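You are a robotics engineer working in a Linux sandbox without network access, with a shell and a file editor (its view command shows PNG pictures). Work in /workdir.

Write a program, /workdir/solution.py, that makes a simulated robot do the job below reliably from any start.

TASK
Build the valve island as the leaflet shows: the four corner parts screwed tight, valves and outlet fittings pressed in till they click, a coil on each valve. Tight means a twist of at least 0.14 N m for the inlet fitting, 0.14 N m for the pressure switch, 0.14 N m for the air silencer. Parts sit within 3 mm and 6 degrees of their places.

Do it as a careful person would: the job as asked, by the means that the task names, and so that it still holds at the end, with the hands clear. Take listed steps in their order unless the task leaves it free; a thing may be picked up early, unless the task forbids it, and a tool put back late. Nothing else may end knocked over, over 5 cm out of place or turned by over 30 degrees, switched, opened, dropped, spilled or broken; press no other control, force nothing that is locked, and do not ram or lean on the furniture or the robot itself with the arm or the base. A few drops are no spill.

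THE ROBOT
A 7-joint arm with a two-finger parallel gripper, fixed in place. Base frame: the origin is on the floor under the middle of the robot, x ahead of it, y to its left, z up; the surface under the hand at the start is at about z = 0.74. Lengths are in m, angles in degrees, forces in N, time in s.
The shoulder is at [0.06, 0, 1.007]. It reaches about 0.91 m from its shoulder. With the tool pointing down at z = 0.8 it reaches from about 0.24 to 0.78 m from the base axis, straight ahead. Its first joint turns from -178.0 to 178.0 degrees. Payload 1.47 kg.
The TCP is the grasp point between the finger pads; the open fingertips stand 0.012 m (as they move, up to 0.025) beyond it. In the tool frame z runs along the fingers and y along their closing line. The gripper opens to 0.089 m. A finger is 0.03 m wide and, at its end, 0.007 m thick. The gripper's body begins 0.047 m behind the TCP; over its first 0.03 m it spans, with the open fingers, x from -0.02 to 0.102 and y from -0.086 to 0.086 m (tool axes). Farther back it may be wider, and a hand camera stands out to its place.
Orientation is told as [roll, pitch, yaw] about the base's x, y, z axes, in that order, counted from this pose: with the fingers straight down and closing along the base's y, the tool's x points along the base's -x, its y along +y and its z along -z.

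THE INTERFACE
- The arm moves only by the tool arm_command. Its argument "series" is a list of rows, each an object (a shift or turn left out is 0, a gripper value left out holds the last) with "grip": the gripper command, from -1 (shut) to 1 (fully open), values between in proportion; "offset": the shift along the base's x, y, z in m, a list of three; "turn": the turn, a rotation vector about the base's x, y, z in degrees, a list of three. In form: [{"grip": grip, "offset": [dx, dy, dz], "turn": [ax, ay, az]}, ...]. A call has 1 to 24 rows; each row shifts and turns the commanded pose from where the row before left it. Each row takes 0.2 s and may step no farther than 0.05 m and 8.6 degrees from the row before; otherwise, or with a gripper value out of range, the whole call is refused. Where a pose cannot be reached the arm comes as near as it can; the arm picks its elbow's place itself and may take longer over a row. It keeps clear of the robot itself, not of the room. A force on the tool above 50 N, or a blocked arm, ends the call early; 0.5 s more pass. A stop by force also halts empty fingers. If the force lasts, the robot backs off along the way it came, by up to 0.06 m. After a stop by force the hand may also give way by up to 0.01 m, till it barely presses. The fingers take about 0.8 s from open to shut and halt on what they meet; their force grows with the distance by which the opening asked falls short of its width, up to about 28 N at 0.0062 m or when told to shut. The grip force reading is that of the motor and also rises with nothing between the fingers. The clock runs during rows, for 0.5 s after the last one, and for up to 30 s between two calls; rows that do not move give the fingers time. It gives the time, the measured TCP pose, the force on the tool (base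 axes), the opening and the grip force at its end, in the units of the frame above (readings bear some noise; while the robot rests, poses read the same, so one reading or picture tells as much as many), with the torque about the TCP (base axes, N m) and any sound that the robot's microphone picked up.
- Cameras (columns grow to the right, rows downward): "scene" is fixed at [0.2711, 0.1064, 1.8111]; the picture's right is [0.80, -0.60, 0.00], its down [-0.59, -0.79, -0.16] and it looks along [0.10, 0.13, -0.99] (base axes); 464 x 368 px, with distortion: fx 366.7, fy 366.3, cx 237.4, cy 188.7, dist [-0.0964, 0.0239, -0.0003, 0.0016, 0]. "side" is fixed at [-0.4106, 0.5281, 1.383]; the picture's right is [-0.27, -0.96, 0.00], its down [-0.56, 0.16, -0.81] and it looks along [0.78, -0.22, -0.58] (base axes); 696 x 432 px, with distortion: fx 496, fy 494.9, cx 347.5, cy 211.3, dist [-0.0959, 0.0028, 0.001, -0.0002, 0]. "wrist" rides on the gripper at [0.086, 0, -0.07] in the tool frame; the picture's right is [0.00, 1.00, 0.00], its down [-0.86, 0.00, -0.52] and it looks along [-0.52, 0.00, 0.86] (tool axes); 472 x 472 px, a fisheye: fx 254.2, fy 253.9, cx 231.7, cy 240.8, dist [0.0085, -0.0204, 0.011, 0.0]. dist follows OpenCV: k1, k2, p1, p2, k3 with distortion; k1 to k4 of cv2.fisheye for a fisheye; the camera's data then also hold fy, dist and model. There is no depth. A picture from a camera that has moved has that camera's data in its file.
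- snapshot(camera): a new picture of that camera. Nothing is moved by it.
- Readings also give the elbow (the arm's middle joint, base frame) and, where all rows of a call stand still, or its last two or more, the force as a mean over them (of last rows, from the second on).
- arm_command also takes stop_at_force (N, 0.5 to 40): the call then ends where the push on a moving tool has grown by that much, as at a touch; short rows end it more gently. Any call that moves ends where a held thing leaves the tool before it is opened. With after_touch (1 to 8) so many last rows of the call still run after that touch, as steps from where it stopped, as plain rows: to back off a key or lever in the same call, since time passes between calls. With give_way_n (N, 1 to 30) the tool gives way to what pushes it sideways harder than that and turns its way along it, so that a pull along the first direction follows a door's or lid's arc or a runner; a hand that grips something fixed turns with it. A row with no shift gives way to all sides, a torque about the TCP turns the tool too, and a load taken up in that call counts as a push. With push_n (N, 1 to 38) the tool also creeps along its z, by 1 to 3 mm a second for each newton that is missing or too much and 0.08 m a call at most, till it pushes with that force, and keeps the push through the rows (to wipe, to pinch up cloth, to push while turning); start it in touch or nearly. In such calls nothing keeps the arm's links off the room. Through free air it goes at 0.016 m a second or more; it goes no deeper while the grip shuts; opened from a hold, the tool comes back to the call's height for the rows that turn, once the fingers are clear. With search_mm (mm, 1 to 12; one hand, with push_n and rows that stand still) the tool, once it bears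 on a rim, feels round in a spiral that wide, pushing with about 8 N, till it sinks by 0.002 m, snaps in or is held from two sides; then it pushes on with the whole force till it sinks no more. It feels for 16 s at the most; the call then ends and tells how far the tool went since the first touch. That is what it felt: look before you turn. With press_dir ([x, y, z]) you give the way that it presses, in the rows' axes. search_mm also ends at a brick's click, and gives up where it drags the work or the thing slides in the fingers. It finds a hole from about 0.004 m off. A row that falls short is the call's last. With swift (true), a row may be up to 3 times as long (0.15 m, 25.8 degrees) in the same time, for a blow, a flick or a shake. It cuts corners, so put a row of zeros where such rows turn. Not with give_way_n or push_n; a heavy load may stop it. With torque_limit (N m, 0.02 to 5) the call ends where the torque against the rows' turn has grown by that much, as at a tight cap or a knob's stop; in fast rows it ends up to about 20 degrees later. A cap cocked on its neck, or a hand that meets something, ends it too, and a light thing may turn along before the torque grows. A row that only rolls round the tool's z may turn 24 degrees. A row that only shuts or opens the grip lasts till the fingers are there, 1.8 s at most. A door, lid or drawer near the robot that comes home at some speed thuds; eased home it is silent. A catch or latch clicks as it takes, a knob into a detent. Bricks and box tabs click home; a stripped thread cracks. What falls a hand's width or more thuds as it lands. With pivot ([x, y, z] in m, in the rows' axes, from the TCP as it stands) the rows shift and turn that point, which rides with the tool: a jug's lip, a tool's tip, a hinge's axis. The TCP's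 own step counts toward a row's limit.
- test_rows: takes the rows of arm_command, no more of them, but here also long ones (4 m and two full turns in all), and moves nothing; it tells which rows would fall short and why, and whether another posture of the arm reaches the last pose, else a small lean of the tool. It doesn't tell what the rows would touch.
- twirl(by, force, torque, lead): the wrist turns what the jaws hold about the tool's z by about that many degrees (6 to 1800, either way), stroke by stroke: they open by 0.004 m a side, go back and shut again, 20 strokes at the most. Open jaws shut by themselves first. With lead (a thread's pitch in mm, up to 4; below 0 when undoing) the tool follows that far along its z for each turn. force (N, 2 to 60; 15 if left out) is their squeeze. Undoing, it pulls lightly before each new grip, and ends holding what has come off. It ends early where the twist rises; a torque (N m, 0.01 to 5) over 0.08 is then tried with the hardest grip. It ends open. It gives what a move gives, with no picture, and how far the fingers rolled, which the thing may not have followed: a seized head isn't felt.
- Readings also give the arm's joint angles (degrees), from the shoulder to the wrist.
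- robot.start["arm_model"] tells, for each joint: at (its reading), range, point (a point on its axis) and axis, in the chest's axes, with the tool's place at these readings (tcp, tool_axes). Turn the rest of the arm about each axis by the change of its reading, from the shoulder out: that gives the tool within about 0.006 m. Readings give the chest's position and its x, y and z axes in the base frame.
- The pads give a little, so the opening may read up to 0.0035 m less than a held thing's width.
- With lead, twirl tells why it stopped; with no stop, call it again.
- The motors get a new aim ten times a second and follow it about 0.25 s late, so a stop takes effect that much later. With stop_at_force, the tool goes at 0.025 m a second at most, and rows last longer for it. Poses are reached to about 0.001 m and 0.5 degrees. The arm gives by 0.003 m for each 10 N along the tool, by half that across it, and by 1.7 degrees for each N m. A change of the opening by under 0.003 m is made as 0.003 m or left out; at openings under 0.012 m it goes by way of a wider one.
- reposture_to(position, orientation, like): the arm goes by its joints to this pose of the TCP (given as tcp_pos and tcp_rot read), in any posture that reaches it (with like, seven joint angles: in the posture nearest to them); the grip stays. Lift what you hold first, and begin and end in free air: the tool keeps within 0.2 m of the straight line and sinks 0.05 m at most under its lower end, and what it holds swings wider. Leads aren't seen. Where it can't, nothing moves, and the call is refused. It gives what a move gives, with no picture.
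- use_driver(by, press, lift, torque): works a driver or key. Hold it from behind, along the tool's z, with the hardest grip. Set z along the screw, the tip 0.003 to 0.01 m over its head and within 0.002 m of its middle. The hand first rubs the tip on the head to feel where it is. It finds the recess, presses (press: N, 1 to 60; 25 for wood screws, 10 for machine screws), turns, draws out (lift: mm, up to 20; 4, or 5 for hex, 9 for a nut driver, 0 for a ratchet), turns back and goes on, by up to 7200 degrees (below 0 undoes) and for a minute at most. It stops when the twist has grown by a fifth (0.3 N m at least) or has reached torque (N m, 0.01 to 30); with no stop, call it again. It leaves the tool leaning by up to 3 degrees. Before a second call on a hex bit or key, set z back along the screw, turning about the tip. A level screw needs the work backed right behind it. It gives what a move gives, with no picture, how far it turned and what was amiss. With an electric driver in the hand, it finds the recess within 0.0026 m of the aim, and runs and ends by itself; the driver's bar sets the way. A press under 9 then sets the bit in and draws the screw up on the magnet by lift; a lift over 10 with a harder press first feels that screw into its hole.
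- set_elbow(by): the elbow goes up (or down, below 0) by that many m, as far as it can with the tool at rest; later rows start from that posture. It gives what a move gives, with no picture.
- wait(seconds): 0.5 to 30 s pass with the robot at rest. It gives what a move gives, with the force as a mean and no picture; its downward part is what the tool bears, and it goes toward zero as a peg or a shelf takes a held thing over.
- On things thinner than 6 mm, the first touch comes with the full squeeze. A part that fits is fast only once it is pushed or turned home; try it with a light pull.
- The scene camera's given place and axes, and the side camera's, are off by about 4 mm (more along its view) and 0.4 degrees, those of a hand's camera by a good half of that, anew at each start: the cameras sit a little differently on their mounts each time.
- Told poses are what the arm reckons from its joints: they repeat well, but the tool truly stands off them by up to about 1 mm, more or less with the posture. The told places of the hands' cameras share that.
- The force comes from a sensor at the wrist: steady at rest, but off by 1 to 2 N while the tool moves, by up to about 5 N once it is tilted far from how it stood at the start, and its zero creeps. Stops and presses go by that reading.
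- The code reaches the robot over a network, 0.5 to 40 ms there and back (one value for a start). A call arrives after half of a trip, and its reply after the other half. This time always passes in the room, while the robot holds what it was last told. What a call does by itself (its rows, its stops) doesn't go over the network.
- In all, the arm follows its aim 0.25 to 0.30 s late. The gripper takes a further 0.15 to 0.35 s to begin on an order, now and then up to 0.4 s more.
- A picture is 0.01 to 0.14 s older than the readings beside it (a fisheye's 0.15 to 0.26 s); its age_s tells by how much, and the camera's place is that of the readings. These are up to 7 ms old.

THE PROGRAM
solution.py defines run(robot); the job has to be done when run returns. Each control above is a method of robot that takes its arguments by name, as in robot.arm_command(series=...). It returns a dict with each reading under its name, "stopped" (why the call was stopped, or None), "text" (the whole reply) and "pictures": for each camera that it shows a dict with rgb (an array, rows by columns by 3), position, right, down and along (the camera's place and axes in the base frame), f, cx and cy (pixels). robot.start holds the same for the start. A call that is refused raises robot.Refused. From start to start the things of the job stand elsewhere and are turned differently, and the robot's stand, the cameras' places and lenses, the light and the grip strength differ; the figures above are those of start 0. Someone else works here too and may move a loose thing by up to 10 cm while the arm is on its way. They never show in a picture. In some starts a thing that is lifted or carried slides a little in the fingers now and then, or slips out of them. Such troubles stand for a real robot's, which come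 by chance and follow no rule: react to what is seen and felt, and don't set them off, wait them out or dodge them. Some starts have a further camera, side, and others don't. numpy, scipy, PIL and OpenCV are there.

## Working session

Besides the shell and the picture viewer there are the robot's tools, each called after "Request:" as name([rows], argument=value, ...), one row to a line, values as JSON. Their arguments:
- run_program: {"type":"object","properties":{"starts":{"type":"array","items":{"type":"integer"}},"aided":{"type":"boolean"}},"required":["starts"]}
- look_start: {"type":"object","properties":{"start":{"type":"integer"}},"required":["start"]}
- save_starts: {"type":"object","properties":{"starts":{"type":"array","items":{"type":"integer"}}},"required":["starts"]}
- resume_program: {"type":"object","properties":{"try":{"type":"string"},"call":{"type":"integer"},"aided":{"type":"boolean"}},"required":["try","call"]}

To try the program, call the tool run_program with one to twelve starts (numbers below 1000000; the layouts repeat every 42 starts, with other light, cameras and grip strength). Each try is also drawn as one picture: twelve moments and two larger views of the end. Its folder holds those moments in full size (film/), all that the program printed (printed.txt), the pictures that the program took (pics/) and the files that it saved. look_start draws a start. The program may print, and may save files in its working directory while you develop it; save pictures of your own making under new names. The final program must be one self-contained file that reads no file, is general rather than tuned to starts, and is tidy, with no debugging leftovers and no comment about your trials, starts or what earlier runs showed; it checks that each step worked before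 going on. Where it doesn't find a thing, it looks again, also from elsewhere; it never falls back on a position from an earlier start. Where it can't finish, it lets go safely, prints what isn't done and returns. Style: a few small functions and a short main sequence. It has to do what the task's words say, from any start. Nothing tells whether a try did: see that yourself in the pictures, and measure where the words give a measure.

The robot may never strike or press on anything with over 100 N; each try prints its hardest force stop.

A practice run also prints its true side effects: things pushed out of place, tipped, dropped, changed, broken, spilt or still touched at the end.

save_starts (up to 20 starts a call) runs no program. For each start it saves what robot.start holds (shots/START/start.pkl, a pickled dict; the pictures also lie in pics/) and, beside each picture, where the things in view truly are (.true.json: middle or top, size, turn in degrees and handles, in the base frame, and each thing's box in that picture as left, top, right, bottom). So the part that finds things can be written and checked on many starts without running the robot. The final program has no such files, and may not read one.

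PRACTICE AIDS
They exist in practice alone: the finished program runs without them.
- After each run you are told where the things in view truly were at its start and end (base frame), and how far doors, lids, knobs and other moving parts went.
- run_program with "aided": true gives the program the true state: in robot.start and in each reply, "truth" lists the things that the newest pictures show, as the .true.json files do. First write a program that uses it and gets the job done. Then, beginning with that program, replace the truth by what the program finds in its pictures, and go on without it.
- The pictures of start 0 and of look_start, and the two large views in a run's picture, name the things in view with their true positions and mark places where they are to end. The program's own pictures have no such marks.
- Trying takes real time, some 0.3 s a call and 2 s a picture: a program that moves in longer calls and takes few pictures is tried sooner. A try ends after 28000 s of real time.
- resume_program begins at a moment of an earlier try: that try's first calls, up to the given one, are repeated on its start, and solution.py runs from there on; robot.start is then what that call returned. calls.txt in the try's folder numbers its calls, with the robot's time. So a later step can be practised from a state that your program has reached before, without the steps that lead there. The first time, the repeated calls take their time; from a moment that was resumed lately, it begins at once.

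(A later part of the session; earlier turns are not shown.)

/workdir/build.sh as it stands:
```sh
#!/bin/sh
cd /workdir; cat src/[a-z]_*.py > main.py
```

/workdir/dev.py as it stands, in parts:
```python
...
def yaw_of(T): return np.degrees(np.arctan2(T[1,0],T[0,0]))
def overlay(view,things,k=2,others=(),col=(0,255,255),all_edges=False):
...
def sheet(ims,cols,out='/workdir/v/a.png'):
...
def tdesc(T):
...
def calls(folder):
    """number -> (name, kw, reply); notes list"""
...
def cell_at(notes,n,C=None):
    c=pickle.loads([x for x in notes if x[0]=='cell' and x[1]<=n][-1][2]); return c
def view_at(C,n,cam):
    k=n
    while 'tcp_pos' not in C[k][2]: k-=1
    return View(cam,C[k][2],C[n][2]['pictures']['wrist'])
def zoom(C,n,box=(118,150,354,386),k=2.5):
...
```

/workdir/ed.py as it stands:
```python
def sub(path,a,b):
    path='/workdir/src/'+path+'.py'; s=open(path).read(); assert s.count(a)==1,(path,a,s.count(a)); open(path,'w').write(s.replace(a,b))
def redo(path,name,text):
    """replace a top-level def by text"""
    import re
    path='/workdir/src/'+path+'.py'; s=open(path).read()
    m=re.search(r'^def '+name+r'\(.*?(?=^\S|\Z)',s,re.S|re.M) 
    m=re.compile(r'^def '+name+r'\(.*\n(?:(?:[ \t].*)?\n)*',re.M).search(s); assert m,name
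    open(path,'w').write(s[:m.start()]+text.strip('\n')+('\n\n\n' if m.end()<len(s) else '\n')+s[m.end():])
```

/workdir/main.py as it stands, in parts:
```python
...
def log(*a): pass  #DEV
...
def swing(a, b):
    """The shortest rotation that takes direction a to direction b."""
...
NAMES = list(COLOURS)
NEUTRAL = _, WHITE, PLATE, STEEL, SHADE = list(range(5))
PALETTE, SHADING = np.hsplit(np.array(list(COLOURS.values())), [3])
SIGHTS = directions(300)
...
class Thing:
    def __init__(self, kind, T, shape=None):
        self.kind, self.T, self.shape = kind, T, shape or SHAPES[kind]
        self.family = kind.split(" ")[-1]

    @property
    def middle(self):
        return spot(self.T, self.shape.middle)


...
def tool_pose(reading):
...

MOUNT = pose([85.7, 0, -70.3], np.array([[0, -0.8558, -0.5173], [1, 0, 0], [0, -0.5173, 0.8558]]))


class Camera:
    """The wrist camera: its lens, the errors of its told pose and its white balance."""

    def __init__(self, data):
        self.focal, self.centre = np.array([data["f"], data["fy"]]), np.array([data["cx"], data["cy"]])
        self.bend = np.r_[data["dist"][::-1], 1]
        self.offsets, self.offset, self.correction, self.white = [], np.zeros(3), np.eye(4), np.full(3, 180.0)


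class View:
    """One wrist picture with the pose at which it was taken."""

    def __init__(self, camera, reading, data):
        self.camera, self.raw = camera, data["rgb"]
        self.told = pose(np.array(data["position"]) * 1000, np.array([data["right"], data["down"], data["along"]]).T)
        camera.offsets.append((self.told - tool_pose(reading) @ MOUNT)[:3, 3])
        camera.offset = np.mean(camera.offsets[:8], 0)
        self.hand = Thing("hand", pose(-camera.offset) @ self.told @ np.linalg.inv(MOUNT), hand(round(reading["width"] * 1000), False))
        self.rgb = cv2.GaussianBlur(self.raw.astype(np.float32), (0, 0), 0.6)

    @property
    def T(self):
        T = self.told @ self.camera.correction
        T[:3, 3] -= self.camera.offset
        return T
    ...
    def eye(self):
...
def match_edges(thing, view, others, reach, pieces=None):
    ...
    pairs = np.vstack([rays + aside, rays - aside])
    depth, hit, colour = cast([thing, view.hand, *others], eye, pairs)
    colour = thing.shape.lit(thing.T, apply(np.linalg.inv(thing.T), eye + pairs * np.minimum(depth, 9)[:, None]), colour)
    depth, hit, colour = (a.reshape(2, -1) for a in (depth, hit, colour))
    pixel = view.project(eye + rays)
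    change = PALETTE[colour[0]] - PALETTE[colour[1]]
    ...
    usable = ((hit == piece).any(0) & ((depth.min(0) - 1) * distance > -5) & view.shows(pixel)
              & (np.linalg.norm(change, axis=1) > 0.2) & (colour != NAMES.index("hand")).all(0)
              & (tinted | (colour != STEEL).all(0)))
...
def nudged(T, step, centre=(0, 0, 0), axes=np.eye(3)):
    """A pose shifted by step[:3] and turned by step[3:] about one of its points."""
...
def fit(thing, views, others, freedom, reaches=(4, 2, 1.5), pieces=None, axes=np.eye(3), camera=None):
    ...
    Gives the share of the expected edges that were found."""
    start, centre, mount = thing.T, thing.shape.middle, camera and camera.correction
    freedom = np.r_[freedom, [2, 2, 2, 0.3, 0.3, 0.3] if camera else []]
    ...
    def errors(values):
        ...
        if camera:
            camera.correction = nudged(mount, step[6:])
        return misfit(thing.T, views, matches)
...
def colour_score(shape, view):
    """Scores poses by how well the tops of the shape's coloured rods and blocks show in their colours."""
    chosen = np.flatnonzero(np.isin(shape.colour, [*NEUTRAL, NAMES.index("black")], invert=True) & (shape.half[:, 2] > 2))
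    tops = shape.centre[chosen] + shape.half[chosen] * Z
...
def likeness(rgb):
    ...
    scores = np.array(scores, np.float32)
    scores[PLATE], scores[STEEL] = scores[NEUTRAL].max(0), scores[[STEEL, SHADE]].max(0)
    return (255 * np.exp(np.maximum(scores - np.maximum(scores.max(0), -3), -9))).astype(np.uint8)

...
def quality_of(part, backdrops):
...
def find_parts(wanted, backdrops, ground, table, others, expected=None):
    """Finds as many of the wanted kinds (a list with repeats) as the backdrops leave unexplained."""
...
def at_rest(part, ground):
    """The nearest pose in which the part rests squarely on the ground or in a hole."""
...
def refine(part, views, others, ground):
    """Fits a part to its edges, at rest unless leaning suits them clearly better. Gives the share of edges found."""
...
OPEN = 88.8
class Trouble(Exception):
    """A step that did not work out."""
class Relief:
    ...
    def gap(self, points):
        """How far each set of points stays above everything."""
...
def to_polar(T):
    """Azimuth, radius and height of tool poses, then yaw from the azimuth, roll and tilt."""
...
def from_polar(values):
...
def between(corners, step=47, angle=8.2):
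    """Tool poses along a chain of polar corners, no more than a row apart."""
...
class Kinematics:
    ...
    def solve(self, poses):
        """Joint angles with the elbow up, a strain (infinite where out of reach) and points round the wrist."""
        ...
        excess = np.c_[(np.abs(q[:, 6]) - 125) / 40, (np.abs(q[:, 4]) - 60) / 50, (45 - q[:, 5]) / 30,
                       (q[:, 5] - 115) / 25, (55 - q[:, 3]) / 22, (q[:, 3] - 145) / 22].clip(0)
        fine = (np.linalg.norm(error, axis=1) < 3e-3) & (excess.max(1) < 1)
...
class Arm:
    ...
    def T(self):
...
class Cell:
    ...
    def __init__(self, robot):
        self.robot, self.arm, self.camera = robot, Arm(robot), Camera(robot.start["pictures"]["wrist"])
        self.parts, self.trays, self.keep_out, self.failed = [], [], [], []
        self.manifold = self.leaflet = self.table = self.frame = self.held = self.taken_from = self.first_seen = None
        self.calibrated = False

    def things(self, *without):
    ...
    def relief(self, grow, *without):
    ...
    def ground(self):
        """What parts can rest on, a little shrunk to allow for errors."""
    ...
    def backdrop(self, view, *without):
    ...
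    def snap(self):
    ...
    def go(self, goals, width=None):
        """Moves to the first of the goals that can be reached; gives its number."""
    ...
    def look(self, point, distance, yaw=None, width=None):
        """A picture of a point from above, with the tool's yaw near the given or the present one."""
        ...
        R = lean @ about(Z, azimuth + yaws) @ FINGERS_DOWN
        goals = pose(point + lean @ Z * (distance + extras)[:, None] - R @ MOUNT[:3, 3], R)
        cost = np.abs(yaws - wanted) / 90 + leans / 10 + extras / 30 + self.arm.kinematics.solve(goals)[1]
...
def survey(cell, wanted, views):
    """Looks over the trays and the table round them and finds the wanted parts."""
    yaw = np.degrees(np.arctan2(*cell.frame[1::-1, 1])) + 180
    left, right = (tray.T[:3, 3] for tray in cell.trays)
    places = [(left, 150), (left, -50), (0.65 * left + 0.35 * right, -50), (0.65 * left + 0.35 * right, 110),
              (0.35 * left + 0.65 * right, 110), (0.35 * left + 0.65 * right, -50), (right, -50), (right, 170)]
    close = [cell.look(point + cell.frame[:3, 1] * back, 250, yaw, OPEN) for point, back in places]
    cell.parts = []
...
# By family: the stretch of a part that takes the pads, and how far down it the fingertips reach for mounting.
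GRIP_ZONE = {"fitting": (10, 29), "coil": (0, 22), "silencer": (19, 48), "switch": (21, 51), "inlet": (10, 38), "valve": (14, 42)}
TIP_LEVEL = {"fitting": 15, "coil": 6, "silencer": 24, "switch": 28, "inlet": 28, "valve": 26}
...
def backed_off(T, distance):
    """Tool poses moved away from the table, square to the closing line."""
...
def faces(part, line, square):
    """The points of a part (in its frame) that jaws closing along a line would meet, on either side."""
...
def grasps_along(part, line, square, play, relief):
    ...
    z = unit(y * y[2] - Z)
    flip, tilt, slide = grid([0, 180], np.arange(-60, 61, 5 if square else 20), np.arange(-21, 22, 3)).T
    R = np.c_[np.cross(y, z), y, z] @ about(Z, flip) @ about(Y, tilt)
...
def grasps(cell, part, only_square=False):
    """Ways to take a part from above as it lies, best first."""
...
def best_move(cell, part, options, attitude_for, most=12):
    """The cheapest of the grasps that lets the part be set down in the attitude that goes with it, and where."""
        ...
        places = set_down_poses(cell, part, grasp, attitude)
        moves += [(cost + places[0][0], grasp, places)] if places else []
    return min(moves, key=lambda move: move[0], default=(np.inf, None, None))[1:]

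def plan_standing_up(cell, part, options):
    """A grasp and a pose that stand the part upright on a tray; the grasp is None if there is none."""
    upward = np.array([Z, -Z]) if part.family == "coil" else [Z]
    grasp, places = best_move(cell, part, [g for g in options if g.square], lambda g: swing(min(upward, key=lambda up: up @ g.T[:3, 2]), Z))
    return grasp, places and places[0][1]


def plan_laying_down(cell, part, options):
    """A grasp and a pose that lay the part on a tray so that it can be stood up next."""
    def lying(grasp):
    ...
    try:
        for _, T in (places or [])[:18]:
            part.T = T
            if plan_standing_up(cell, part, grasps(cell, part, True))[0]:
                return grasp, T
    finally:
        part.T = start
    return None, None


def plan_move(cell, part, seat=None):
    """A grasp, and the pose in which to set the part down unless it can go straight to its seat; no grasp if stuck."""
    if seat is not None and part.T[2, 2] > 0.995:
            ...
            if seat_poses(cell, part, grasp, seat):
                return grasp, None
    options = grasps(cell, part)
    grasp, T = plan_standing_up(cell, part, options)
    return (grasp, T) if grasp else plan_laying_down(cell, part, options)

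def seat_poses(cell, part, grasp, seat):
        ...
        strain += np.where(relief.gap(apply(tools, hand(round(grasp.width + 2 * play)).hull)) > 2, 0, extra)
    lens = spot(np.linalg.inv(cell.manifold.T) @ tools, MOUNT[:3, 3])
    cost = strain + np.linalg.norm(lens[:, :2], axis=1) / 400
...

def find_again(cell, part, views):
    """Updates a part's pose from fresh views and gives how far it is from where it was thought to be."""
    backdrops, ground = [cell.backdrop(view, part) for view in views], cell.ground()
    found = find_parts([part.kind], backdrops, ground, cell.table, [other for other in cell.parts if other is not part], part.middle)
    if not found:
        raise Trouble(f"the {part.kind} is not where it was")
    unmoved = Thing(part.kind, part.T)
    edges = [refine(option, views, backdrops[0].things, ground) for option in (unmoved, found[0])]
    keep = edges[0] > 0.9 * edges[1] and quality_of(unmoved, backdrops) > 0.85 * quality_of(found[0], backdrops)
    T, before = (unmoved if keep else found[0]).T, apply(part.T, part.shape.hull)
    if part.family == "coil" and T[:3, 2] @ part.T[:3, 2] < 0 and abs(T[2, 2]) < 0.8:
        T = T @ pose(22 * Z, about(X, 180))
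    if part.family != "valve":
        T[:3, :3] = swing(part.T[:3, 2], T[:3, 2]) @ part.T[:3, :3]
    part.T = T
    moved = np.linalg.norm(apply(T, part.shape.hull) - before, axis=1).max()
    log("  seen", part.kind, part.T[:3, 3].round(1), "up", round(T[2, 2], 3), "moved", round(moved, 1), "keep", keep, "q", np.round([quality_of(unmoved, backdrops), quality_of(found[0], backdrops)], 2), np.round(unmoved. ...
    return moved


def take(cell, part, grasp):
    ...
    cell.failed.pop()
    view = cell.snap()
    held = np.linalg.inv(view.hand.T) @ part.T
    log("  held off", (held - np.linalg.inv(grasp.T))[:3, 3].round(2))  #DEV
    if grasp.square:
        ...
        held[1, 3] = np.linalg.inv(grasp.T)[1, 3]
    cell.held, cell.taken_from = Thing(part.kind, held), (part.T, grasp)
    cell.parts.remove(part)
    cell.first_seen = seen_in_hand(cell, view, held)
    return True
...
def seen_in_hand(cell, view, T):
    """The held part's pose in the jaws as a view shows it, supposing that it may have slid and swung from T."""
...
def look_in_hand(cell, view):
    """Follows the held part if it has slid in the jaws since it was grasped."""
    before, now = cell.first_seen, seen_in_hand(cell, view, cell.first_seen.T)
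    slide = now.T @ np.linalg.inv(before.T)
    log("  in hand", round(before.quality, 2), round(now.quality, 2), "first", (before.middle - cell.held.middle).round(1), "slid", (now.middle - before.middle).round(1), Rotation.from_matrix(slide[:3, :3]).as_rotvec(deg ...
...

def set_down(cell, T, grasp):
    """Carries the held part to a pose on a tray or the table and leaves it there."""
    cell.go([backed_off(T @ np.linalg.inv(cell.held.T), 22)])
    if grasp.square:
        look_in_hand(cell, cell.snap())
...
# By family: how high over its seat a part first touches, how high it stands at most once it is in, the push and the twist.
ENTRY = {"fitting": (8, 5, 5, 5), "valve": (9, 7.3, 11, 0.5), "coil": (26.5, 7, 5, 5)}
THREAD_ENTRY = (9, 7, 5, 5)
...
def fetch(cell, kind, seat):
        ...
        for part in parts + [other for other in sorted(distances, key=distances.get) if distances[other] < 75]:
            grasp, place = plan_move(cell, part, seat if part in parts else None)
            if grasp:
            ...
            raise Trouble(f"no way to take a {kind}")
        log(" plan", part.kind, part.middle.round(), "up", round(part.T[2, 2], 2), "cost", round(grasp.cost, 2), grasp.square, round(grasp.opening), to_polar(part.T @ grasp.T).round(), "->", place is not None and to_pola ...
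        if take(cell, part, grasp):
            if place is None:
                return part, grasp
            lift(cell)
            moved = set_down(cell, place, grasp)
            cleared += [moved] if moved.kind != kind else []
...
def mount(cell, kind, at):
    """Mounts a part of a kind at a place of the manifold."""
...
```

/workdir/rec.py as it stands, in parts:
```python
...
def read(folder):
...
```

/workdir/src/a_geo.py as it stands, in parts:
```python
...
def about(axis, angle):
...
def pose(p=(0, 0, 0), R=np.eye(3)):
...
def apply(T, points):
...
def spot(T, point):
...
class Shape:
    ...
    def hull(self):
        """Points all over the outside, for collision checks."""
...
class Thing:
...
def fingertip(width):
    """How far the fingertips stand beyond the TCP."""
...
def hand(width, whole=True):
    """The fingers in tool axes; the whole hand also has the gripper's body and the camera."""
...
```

View /workdir/v/a.png

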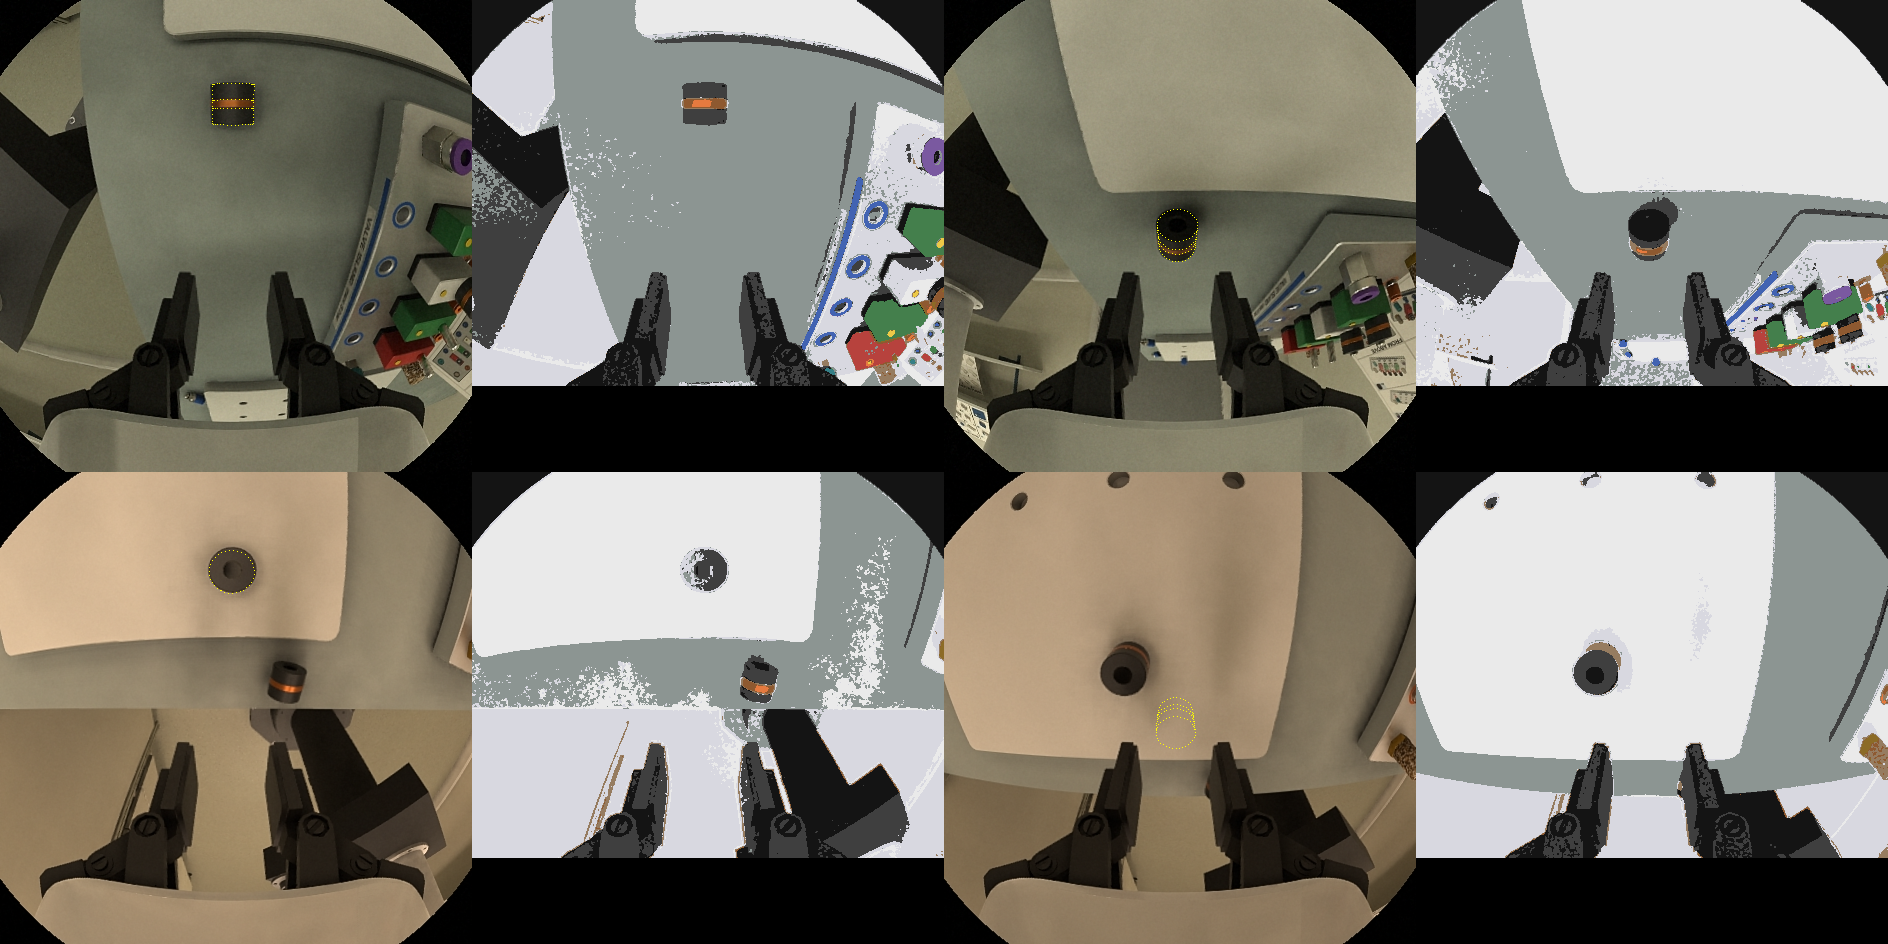

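```bash
cd /workdir && cat > t4.py <<'EOF'
from dev import *
ims=[]
C,N=calls(f'runs/017_start5')
for n0 in (838,867):
  c=cell_at(N,n0); p=c.parts[0]; print(len(c.parts),p.T.round(2),spot(np.linalg.inv(c.manifold.T),p.middle).round(1),[spot(np.linalg.inv(t.T),p.middle).round(1) for t in c.trays], len(c.failed))
  G=grasps(c,p); print(len(G),sum(g.square for g in G),[(round(g.cost,2),g.square,round(g.opening),tdesc(p.T@g.T)) for g in G[:4]])
  t=time.time(); print(plan_laying_down(c,p,G)[0] is not None,time.time()-t)
for n in (869,871,876,879,885,887):
    if C[n][0]=='snapshot': ims.append(overlay(view_at(C,n,c.camera),[p],1))
sheet(ims,3)
EOF
python t4.py
```

```text
1 [[ 6.0000e-02 -4.5000e-01 -8.9000e-01  5.1896e+02]
 [ 1.2000e-01 -8.8000e-01  4.5000e-01  2.3839e+02]
 [-9.9000e-01 -1.3000e-01 -0.0000e+00  7.4689e+02]
 [ 0.0000e+00  0.0000e+00  0.0000e+00  1.0000e+00]] [157.7 -21.8 -20. ] [array([452.5,  32.7,  -9.1]), array([-149.2,   38.6,   -9.1])] 0
4 0 [(np.float64(1.09), False, 25, 'r507 z766 yaw109 roll0 tilt0'), (np.float64(1.09), False, 25, 'r507 z766 yaw289 roll0 tilt0'), (np.float64(1.48), False, 25, 'r506 z766 yaw109 roll0 tilt0'), (np.float64(1.48), False, 25, 'r506 z766 yaw289 roll0 tilt0')]
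False 21.78010058403015
1 [[ 2.2000e-01 -3.9000e-01 -8.9000e-01  5.1911e+02]
 [ 4.4000e-01 -7.8000e-01  4.5000e-01  2.3854e+02]
 [-8.7000e-01 -5.0000e-01 -0.0000e+00  7.4678e+02]
 [ 0.0000e+00  0.0000e+00  0.0000e+00  1.0000e+00]] [157.9 -21.8 -20.2] [array([452.6,  32.9,  -9.2]), array([-149.8,   38.7,   -9.2])] 0
4 0 [(np.float64(1.01), False, 25, 'r507 z766 yaw109 roll0 tilt0'), (np.float64(1.02), False, 25, 'r507 z766 yaw289 roll0 tilt0'), (np.float64(1.36), False, 25, 'r506 z766 yaw109 roll0 tilt0'), (np.float64(1.36), False, 25, 'r506 z766 yaw289 roll0 tilt0')]
True 3.4822356700897217
```

View /workdir/v/a.png

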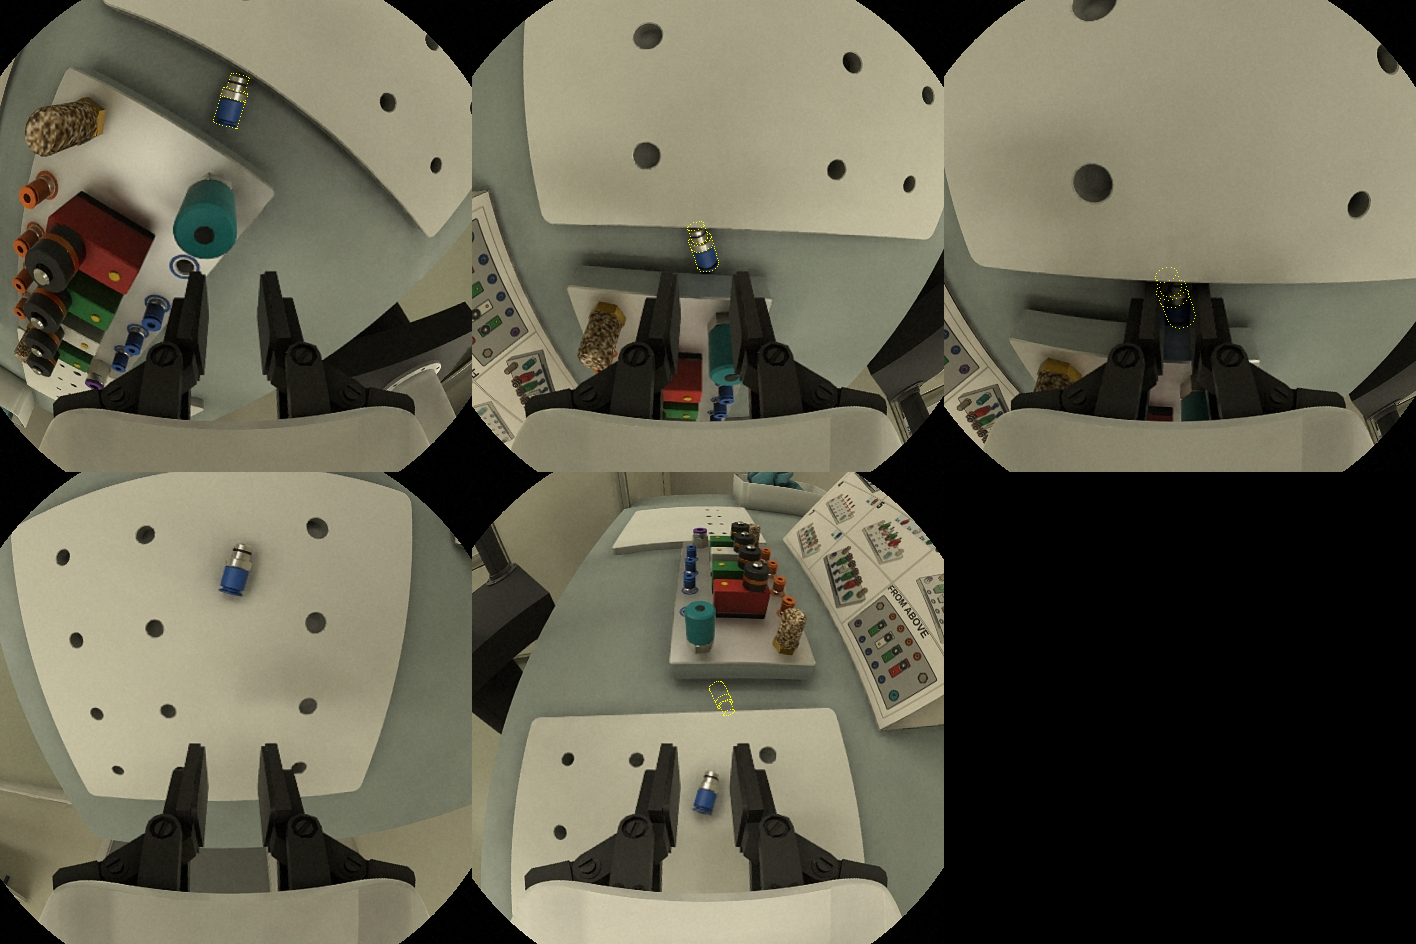

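```bash
cd /workdir && cat > t4.py <<'EOF'
from dev import *
C,N=calls(f'runs/017_start5')
c=cell_at(N,838); del C,N
rng=np.random.default_rng(0)
for kind in ('blue fitting','coil','inlet','silencer','switch','red valve'):
  out=[]
  for k in range(12):
    R=about(Z,k*30+7)@about(Y,90)@about(Z,rng.uniform(0,360) if 'valve' not in kind else 0)
    p=Thing(kind,pose([555,170,770],R)); p.T[:3,3]+=np.array([555,170,770])-p.middle; p.T=at_rest(p,c.ground()); c.parts=[p]
    G=grasps(c,p,True); g,T=plan_standing_up(c,p,G)
    if g:
        held=np.linalg.inv(g.T); sides=faces(p,g.T[:3,1],True); tip=fingertip(round(g.width))
        hold=min(np.clip(np.minimum(15-np.abs(q[:,0]),tip-q[:,2])/3,0,1).mean() for q in (apply(held,s) for s in sides))
        a=to_polar(p.T@g.T); out.append(f"{g.cost:.2f}/h{hold:.2f}/o{g.opening:.0f}/y{a[3]:.0f}/t{a[5]:.0f}")
    else: out.append(None)
  print(kind,out)
EOF
python t4.py
```

```text
blue fitting [None, '1.25/h0.21/o26/y198/t-30', None, None, None, None, None, None, '1.62/h0.23/o26/y49/t-25', '1.67/h0.22/o26/y260/t55', '1.70/h0.22/o26/y290/t60', '1.26/h0.21/o26/y139/t-30']
coil ['0.91/h0.40/o34/y168/t-25', '1.21/h0.27/o34/y197/t-25', '0.97/h0.37/o34/y227/t-25', '1.21/h0.27/o34/y80/t-25', '1.22/h0.27/o34/y110/t-25', '1.07/h0.34/o34/y139/t-30', '1.25/h0.25/o34/y168/t-25', '1.12/h0.32/o34/y197/t-30', '0.94/h0.39/o34/y227/t-25', '1.12/h0.32/o34/y80/t-30', '1.16/h0.30/o34/y110/t-30', '0.93/h0.39/o34/y139/t-25']
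inlet ['0.27/h0.68/o36/y168/t-35', '0.28/h0.68/o36/y198/t-35', '0.34/h0.65/o36/y227/t-35', '0.20/h0.73/o36/y257/t-30', None, '0.79/h0.71/o36/y317/t-30', '1.73/h0.37/o36/y347/t-25', '1.34/h0.46/o36/y19/t-25', '0.61/h0.69/o36/y49/t-35', '0.24/h0.70/o36/y79/t-35', '0.27/h0.68/o36/y109/t-35', '0.23/h0.77/o36/y139/t-35']
silencer ['0.34/h0.67/o36/y168/t-35', '0.37/h0.65/o36/y198/t-35', '0.18/h0.69/o36/y227/t-25', '0.17/h0.70/o36/y257/t-25', None, '0.84/h0.67/o36/y317/t-30', '1.78/h0.38/o36/y347/t-25', '1.56/h0.39/o36/y19/t-25', '0.74/h0.62/o36/y49/t-35', '0.34/h0.64/o36/y79/t-35', '0.37/h0.63/o36/y109/t-35', '0.37/h0.65/o36/y139/t-35']
switch ['0.33/h0.65/o36/y168/t-35', '0.23/h0.78/o36/y198/t-35', '0.32/h0.66/o36/y227/t-35', '0.55/h0.68/o36/y76/t50', '1.49/h0.24/o36/y106/t45', '0.82/h0.69/o36/y317/t-25', '1.18/h0.55/o36/y347/t-20', '1.59/h0.27/o36/y19/t-20', '0.67/h0.65/o36/y49/t-35', '0.17/h0.72/o36/y79/t-25', '0.23/h0.78/o36/y109/t-35', '0.32/h0.65/o36/y139/t-35']
red valve ['0.64/h0.50/o66/y168/t-35', '0.64/h0.50/o66/y198/t-35', '0.64/h0.50/o66/y228/t-35', '0.64/h0.50/o66/y258/t-35', None, '1.17/h0.52/o66/y318/t-30', None, None, '1.01/h0.50/o66/y48/t-35', '0.64/h0.50/o66/y78/t-35', '0.64/h0.50/o66/y108/t-35', '0.64/h0.50/o66/y138/t-35']
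```

```bash
cd /workdir && cp -r src src_017 && python - <<'EOF'
from ed import *
sub('f_plan','np.arange(-21, 22, 3)).T','np.arange(-21, 22, 1.5 if square else 3)).T')
EOF
./build.sh; time python t4.py
```

```text
blue fitting [None, '1.25/h0.21/o26/y198/t-30', None, None, None, None, None, None, '1.62/h0.23/o26/y49/t-25', '1.67/h0.22/o26/y260/t55', '1.70/h0.22/o26/y290/t60', '1.26/h0.21/o26/y139/t-30']
coil ['1.04/h0.35/o34/y168/t-25', '1.25/h0.26/o34/y197/t-30', '1.11/h0.31/o34/y227/t-25', '1.10/h0.32/o34/y80/t-25', '1.26/h0.25/o34/y110/t-30', '1.20/h0.28/o34/y139/t-30', '1.30/h0.23/o34/y168/t-30', '1.24/h0.27/o34/y197/t-30', '1.06/h0.34/o34/y227/t-25', '1.08/h0.33/o34/y80/t-25', '1.28/h0.25/o34/y110/t-30', '1.06/h0.34/o34/y139/t-25']
inlet ['0.27/h0.68/o36/y168/t-35', '0.28/h0.68/o36/y198/t-35', '0.34/h0.65/o36/y227/t-35', '0.20/h0.73/o36/y257/t-30', None, '0.79/h0.71/o36/y317/t-30', '1.73/h0.37/o36/y347/t-25', '1.34/h0.46/o36/y19/t-25', '0.61/h0.69/o36/y49/t-35', '0.24/h0.70/o36/y79/t-35', '0.25/h0.70/o36/y109/t-35', '0.23/h0.77/o36/y139/t-35']
silencer ['0.34/h0.67/o36/y168/t-35', '0.37/h0.65/o36/y198/t-35', '0.18/h0.69/o36/y227/t-25', '0.17/h0.70/o36/y257/t-25', None, '0.84/h0.67/o36/y317/t-30', '1.61/h0.34/o36/y347/t-20', '1.56/h0.39/o36/y19/t-25', '0.74/h0.62/o36/y49/t-35', '0.34/h0.64/o36/y79/t-35', '0.37/h0.63/o36/y109/t-35', '0.37/h0.65/o36/y139/t-35']
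switch ['0.33/h0.66/o36/y168/t-35', '0.23/h0.78/o36/y198/t-35', '0.32/h0.66/o36/y227/t-35', '0.28/h0.70/o36/y257/t-30', '1.49/h0.24/o36/y106/t45', '0.82/h0.69/o36/y317/t-25', '1.18/h0.56/o36/y347/t-20', '1.59/h0.27/o36/y19/t-20', '0.67/h0.66/o36/y49/t-35', '0.17/h0.72/o36/y79/t-25', '0.23/h0.78/o36/y109/t-35', '0.32/h0.65/o36/y139/t-35']
red valve ['0.64/h0.50/o66/y168/t-35', '0.64/h0.50/o66/y198/t-35', '0.64/h0.50/o66/y228/t-35', '0.64/h0.50/o66/y258/t-35', None, '1.17/h0.52/o66/y318/t-30', None, None, '1.01/h0.50/o66/y48/t-35', '0.64/h0.50/o66/y78/t-35', '0.64/h0.50/o66/y108/t-35', '0.64/h0.50/o66/y138/t-35']
real	8m9.292s
user	6m53.492s
sys	4m5.182s
```

```bash
cd /workdir && python - <<'EOF'
from ed import *
sub('f_plan','np.arange(-21, 22, 1.5 if square else 3)).T','np.arange(-21, 22, 3)).T')
EOF
./build.sh; cat > t4.py <<'EOF'
from dev import *
C,N=calls(f'runs/017_start5')
c=cell_at(N,545); c.parts=[p for p in c.parts if p.kind!='coil']
start=tool_pose(C[576][2]); goal=backed_off(from_polar([93,513,787,93,0,55]),22)
rel=c.relief(9); pts=hand(22).hull[::3]
a,b=to_polar(start),to_polar(goal); print(a.round(),b.round())
hubs=[np.r_[v[0], np.clip(v[1], 300, 600), v[2], np.clip(v[3], 35, 325), 0, 0] for v in (a, b)]
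corners=np.array([a,*hubs,b]); g=rel.gap(apply(between(corners,14,4),pts)); print(g.round())
lift=max(0,8-g.min()); poses=between(np.vstack([a, corners + lift * np.eye(6)[2], b])); q,s,w=c.arm.kinematics.solve(poses); print(s.round(1),rel.gap(w).round())
print([spot(np.linalg.inv(c.frame),p[:3,3]).round() for p in (start,goal)], c.table.shape.half, spot(np.linalg.inv(c.frame),c.table.T[:3,3]), yaw_of(c.frame), yaw_of(c.table.T))
EOF
python t4.py
```

```text
[ 99. 479. 801. 304.   0. -35.] [ 93. 513. 809.  93.   0.  55.]
[31. 30. 28. 32. 33. 33. 34. 35. 36. 36. 36. 36. 23. 21. 21. 21. 21. 21.
 21. 22. 22. 22. 22. 22. 22. 23. 23. 23. 23. 23. 23. 23. 24. 24. 24. 24.
 24. 24. 24. 25. 25. 25. 25. 25. 25. 25. 26. 26. 26. 26. 26. 26. 26. 27.
 27. 27. 27. 27. 27. 27. 28. 28. 28. 28. 27. 26. 25. 25. 24. 24. 24. 24.
 24. 24. 24. 25. 25. 26.]
[0.3 0.3 0.3 0.2 0.1 0.1 0.1 0.1 0.1 0.1 0.1 0.  0.  0.  0.  0.  0.  0.
 0.  0.  0.  0.  0.  0.  0.  0.  0.  0.  0.  0.  0.  0.  0.  0.  0.  0.
 0.  0.1 0.2] [136. 144. 149. 153. 154. 154. 154. 155. 155. 139. 140. 140. 140. 140.
 141. 141. 141. 142. 142. 142. 143. 143. 143. 143. 144. 144. 144. 145.
 145. 145. 146. 146. 144. 140. 133. 140. 128. 114.  98.]
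[array([ -76., -177.,  801.]), array([ -68., -112.,  809.])] [[318.44067383 612.59710693  10.        ]] [237.43098912 121.8740615  740.        ] -45.42194325955845 45.00000000000001
```

View /workdir/shots/5/pics/000_scene.png

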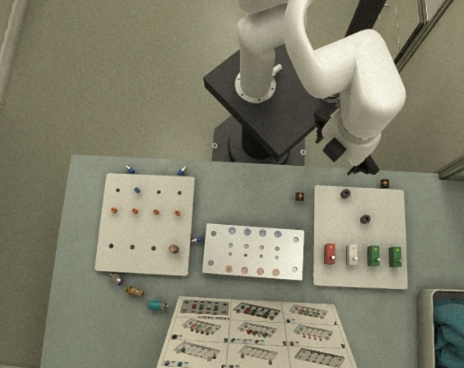

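```bash
cd /workdir && python - <<'EOF'
from ed import *
# elbow limit
sub('d_arm','(q[:, 3] - 145) / 22]','(q[:, 3] - 145) / 34]')
# camera
s=open('src/b_view.py').read()
a=s.index('MOUNT = pose'); b=s.index('    @property\n    def eye')
s=s[:a]+'''class Camera:
    """The wrist camera: its lens, its pose on the hand and its white balance."""

    def __init__(self, reading):
        data = reading["pictures"]["wrist"]
        self.focal, self.centre = np.array([data["f"], data["fy"]]), np.array([data["cx"], data["cy"]])
        self.bend, self.white = np.r_[data["dist"][::-1], 1], np.full(3, 180.0)
        told = pose(np.array(data["position"]) * 1000, np.array([data["right"], data["down"], data["along"]]).T)
        self.mount = np.linalg.inv(tool_pose(reading)) @ told


class View:
    """One wrist picture with the hand's pose at which it was taken."""

    def __init__(self, camera, reading, rgb):
        self.camera, self.rgb = camera, cv2.GaussianBlur(rgb.astype(np.float32), (0, 0), 0.6)
        self.hand = Thing("hand", tool_pose(reading), hand(round(reading["width"] * 1000), False))
        self.raw = rgb  #DEV

    @property
    def T(self):
        return self.hand.T @ self.camera.mount

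'''+s[b:]
s=s.replace('camera and camera.correction','camera and camera.mount').replace('camera.correction = nudged(mount, step[6:])','camera.mount = nudged(mount, step[6:])')
open('src/b_view.py','w').write(s)
sub('e_world','Camera(robot.start["pictures"]["wrist"])','Camera(robot.start)')
sub('e_world','["pictures"]["wrist"])\n\n    def outline','["pictures"]["wrist"]["rgb"])\n\n    def outline')
sub('e_world','R @ MOUNT[:3, 3], R)','R @ self.camera.mount[:3, 3], R)')
sub('f_plan','@ tools, MOUNT[:3, 3])','@ tools, cell.camera.mount[:3, 3])')
# black
sub('a_geo','NEUTRAL = _, WHITE, PLATE, STEEL, SHADE = list(range(5))','NEUTRAL = _, WHITE, PLATE, STEEL, SHADE = list(range(5))\nBLACK, HAND = NAMES.index("black"), NAMES.index("hand")')
sub('b_view','(colour != NAMES.index("hand"))','(colour != HAND)')
sub('b_view','[*NEUTRAL, NAMES.index("black")]','[*NEUTRAL, BLACK]')
sub('c_find','''    scores[PLATE], scores[STEEL] = scores[NEUTRAL].max(0), scores[[STEEL, SHADE]].max(0)
''','''    for colour, alike in ((PLATE, NEUTRAL), (STEEL, [STEEL, SHADE]), (BLACK, [BLACK, HAND])):
        scores[colour] = scores[alike].max(0)
''')
# grip zone
sub('f_plan','"fitting": (10, 29), "coil"','"fitting": (15, 30), "coil"')
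# several places
sub('f_plan','''    """A grasp and a pose that stand the part upright on a tray; the grasp is None if there is none."""''','''    """A grasp and the poses that stand the part upright on a tray, best first; the grasp is None if there is none."""''')
sub('f_plan','''    grasp, places = best_move(cell, part, [g for g in options if g.square], lambda g: swing(min(upward, key=lambda up: up @ g.T[:3, 2]), Z))
    return grasp, places and places[0][1]
''','''    return best_move(cell, part, [g for g in options if g.square], lambda g: swing(min(upward, key=lambda up: up @ g.T[:3, 2]), Z))
''')
sub('f_plan','moves += [(cost + places[0][0], grasp, places)] if places else []','moves += [(cost + places[0][0], grasp, [T for _, T in places])] if places else []')
sub('f_plan','default=(np.inf, None, None))[1:]','default=(np.inf, None, []))[1:]')
sub('f_plan','''    """A grasp and a pose that lay the part on a tray so that it can be stood up next."""''','''    """A grasp and poses that lay the part on a tray; first one from which it can be stood up next."""''')
sub('f_plan','''        for _, T in (places or [])[:18]:
            part.T = T
            if plan_standing_up(cell, part, grasps(cell, part, True))[0]:
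                return grasp, T
    finally:
        part.T = start
    return None, None
''','''        for part.T in places[:18]:
            if plan_standing_up(cell, part, grasps(cell, part, True))[0]:
                return grasp, [part.T, *places]
    finally:
        part.T = start
    return grasp, places
''')
sub('f_plan','''    """A grasp, and the pose in which to set the part down unless it can go straight to its seat; no grasp if stuck."""''','''    """A grasp, and poses in which to set the part down unless it can go straight to its seat; no grasp if stuck."""''')
sub('f_plan','''                return grasp, None
''','''                return grasp, []
''')
sub('f_plan','''    grasp, T = plan_standing_up(cell, part, options)
    return (grasp, T) if grasp else''','''    grasp, places = plan_standing_up(cell, part, options)
    return (grasp, places) if grasp else''')
sub('g_job','''def set_down(cell, T, grasp):
    """Carries the held part to a pose on a tray or the table and leaves it there."""
    cell.go([backed_off(T @ np.linalg.inv(cell.held.T), 22)])
''','''def set_down(cell, places, grasp):
    """Carries the held part to the first of some poses on a tray or the table that can be reached and leaves it there."""
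    T = places[cell.go([backed_off(T @ np.linalg.inv(cell.held.T), 22) for T in places[:40]])]
''')
sub('g_job','Thing(part.kind, held), (part.T, grasp)','Thing(part.kind, held), ([part.T], grasp)')
sub('g_job','grasp, place = plan_move','grasp, places = plan_move')
sub('g_job','place is not None and to_polar(place @ grasp.T).round())','places and to_polar(places[0] @ grasp.T).round())')
sub('g_job','            if place is None:\n','            if not places:\n')
sub('g_job','set_down(cell, place, grasp)','set_down(cell, places, grasp)')
sub('g_job','''    view = cell.snap()
    held = np.linalg.inv(view.hand.T) @ part.T
''','''    held = np.linalg.inv(arm.T) @ part.T
''')
sub('g_job','seen_in_hand(cell, view, held)','seen_in_hand(cell, cell.snap(), held)')
sub('g_job','"coil": (26.5, 7, 5, 5)','"coil": (26.5, 14, 5, 5)')
redo('g_job','find_again','''
def find_again(cell, part, views):
    """Updates a part's pose from fresh views and gives how far it is from where it was thought to be."""
    backdrops, ground = [cell.backdrop(view, part) for view in views], cell.ground()
    others = [other for other in cell.parts if other is not part]
    options = [Thing(part.kind, part.T), *find_parts([part.kind], backdrops, ground, cell.table, others, part.middle)]
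    merits = [refine(option, views, backdrops[0].things, ground) + quality_of(option, backdrops) for option in options]
    log("  merits", np.round(merits, 2), [round(quality_of(o, backdrops), 2) for o in options])  #DEV
    if max(merits) < 0.45:
        raise Trouble(f"the {part.kind} is not where it was")
    T, before = options[0 if merits[0] > 0.9 * merits[-1] else -1].T, apply(part.T, part.shape.hull)
    if part.family == "coil" and T[:3, 2] @ part.T[:3, 2] < 0 and abs(T[2, 2]) < 0.8:
        T = T @ pose(22 * Z, about(X, 180))
    if part.family != "valve":
        T[:3, :3] = swing(part.T[:3, 2], T[:3, 2]) @ part.T[:3, :3]
    part.T = T
    moved = np.linalg.norm(apply(T, part.shape.hull) - before, axis=1).max()
    log("  seen", part.kind, part.T[:3, 3].round(1), "up", round(T[2, 2], 3), "moved", round(moved, 1))  #DEV
    return moved
''')
sub('g_job','''    before, now = cell.first_seen, seen_in_hand(cell, view, cell.first_seen.T)
''','''    before = cell.first_seen
    options = [seen_in_hand(cell, view, pose(drop * Z) @ before.T) for drop in (0, 4, 8)]
    now = max(options, key=lambda option: option.quality + 0.08 * (option is options[0]))
''')
# survey variants
sub('e_world','''    """Looks over the trays and the table round them and finds the wanted parts."""
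    yaw = np.degrees(np.arctan2(*cell.frame[1::-1, 1])) + 180
''','''    """Looks over the trays and the table round them, from other places each time, and finds the wanted parts."""
    aside, ahead, twist = next(cell.standpoints)
    yaw = np.degrees(np.arctan2(*cell.frame[1::-1, 1])) + 180 + twist
''')
sub('e_world','cell.look(point + cell.frame[:3, 1] * back, 250, yaw, OPEN)','cell.look(point + cell.frame[:3, :2] @ [aside, back + ahead], 250, yaw, OPEN)')
sub('e_world','''        self.calibrated = False
''','''        self.calibrated, self.surveys = False, 0
''')
sub('e_world','''    aside, ahead, twist = next(cell.standpoints)
''','''    aside, ahead, twist = [(0, 0, 0), (-50, 25, 25), (50, -25, -25)][cell.surveys % 3]
    cell.surveys += 1
''')
EOF
./build.sh; python - <<'EOF'
s=open('/workdir/dev.py').read()
s=s.replace("[-1][2]); return c","[-1][2])\n    if not hasattr(c.camera,'mount'): c.camera.mount=MOUNT@c.camera.correction; c.surveys=1\n    return c")
s=s.replace("return View(cam,C[k][2],C[n][2]['pictures']['wrist'])","return View(cam,C[k][2],C[n][2]['pictures']['wrist']['rgb'])")
s+="MOUNT = pose([85.7, 0, -70.3], np.array([[0, -0.8558, -0.5173], [1, 0, 0], [0, -0.5173, 0.8558]]))\n"
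open('/workdir/dev.py','w').write(s)
EOF
grep -n "MOUNT" main.py
```

```text
1579:            log("MOUNT", left[0])  #DEV
```

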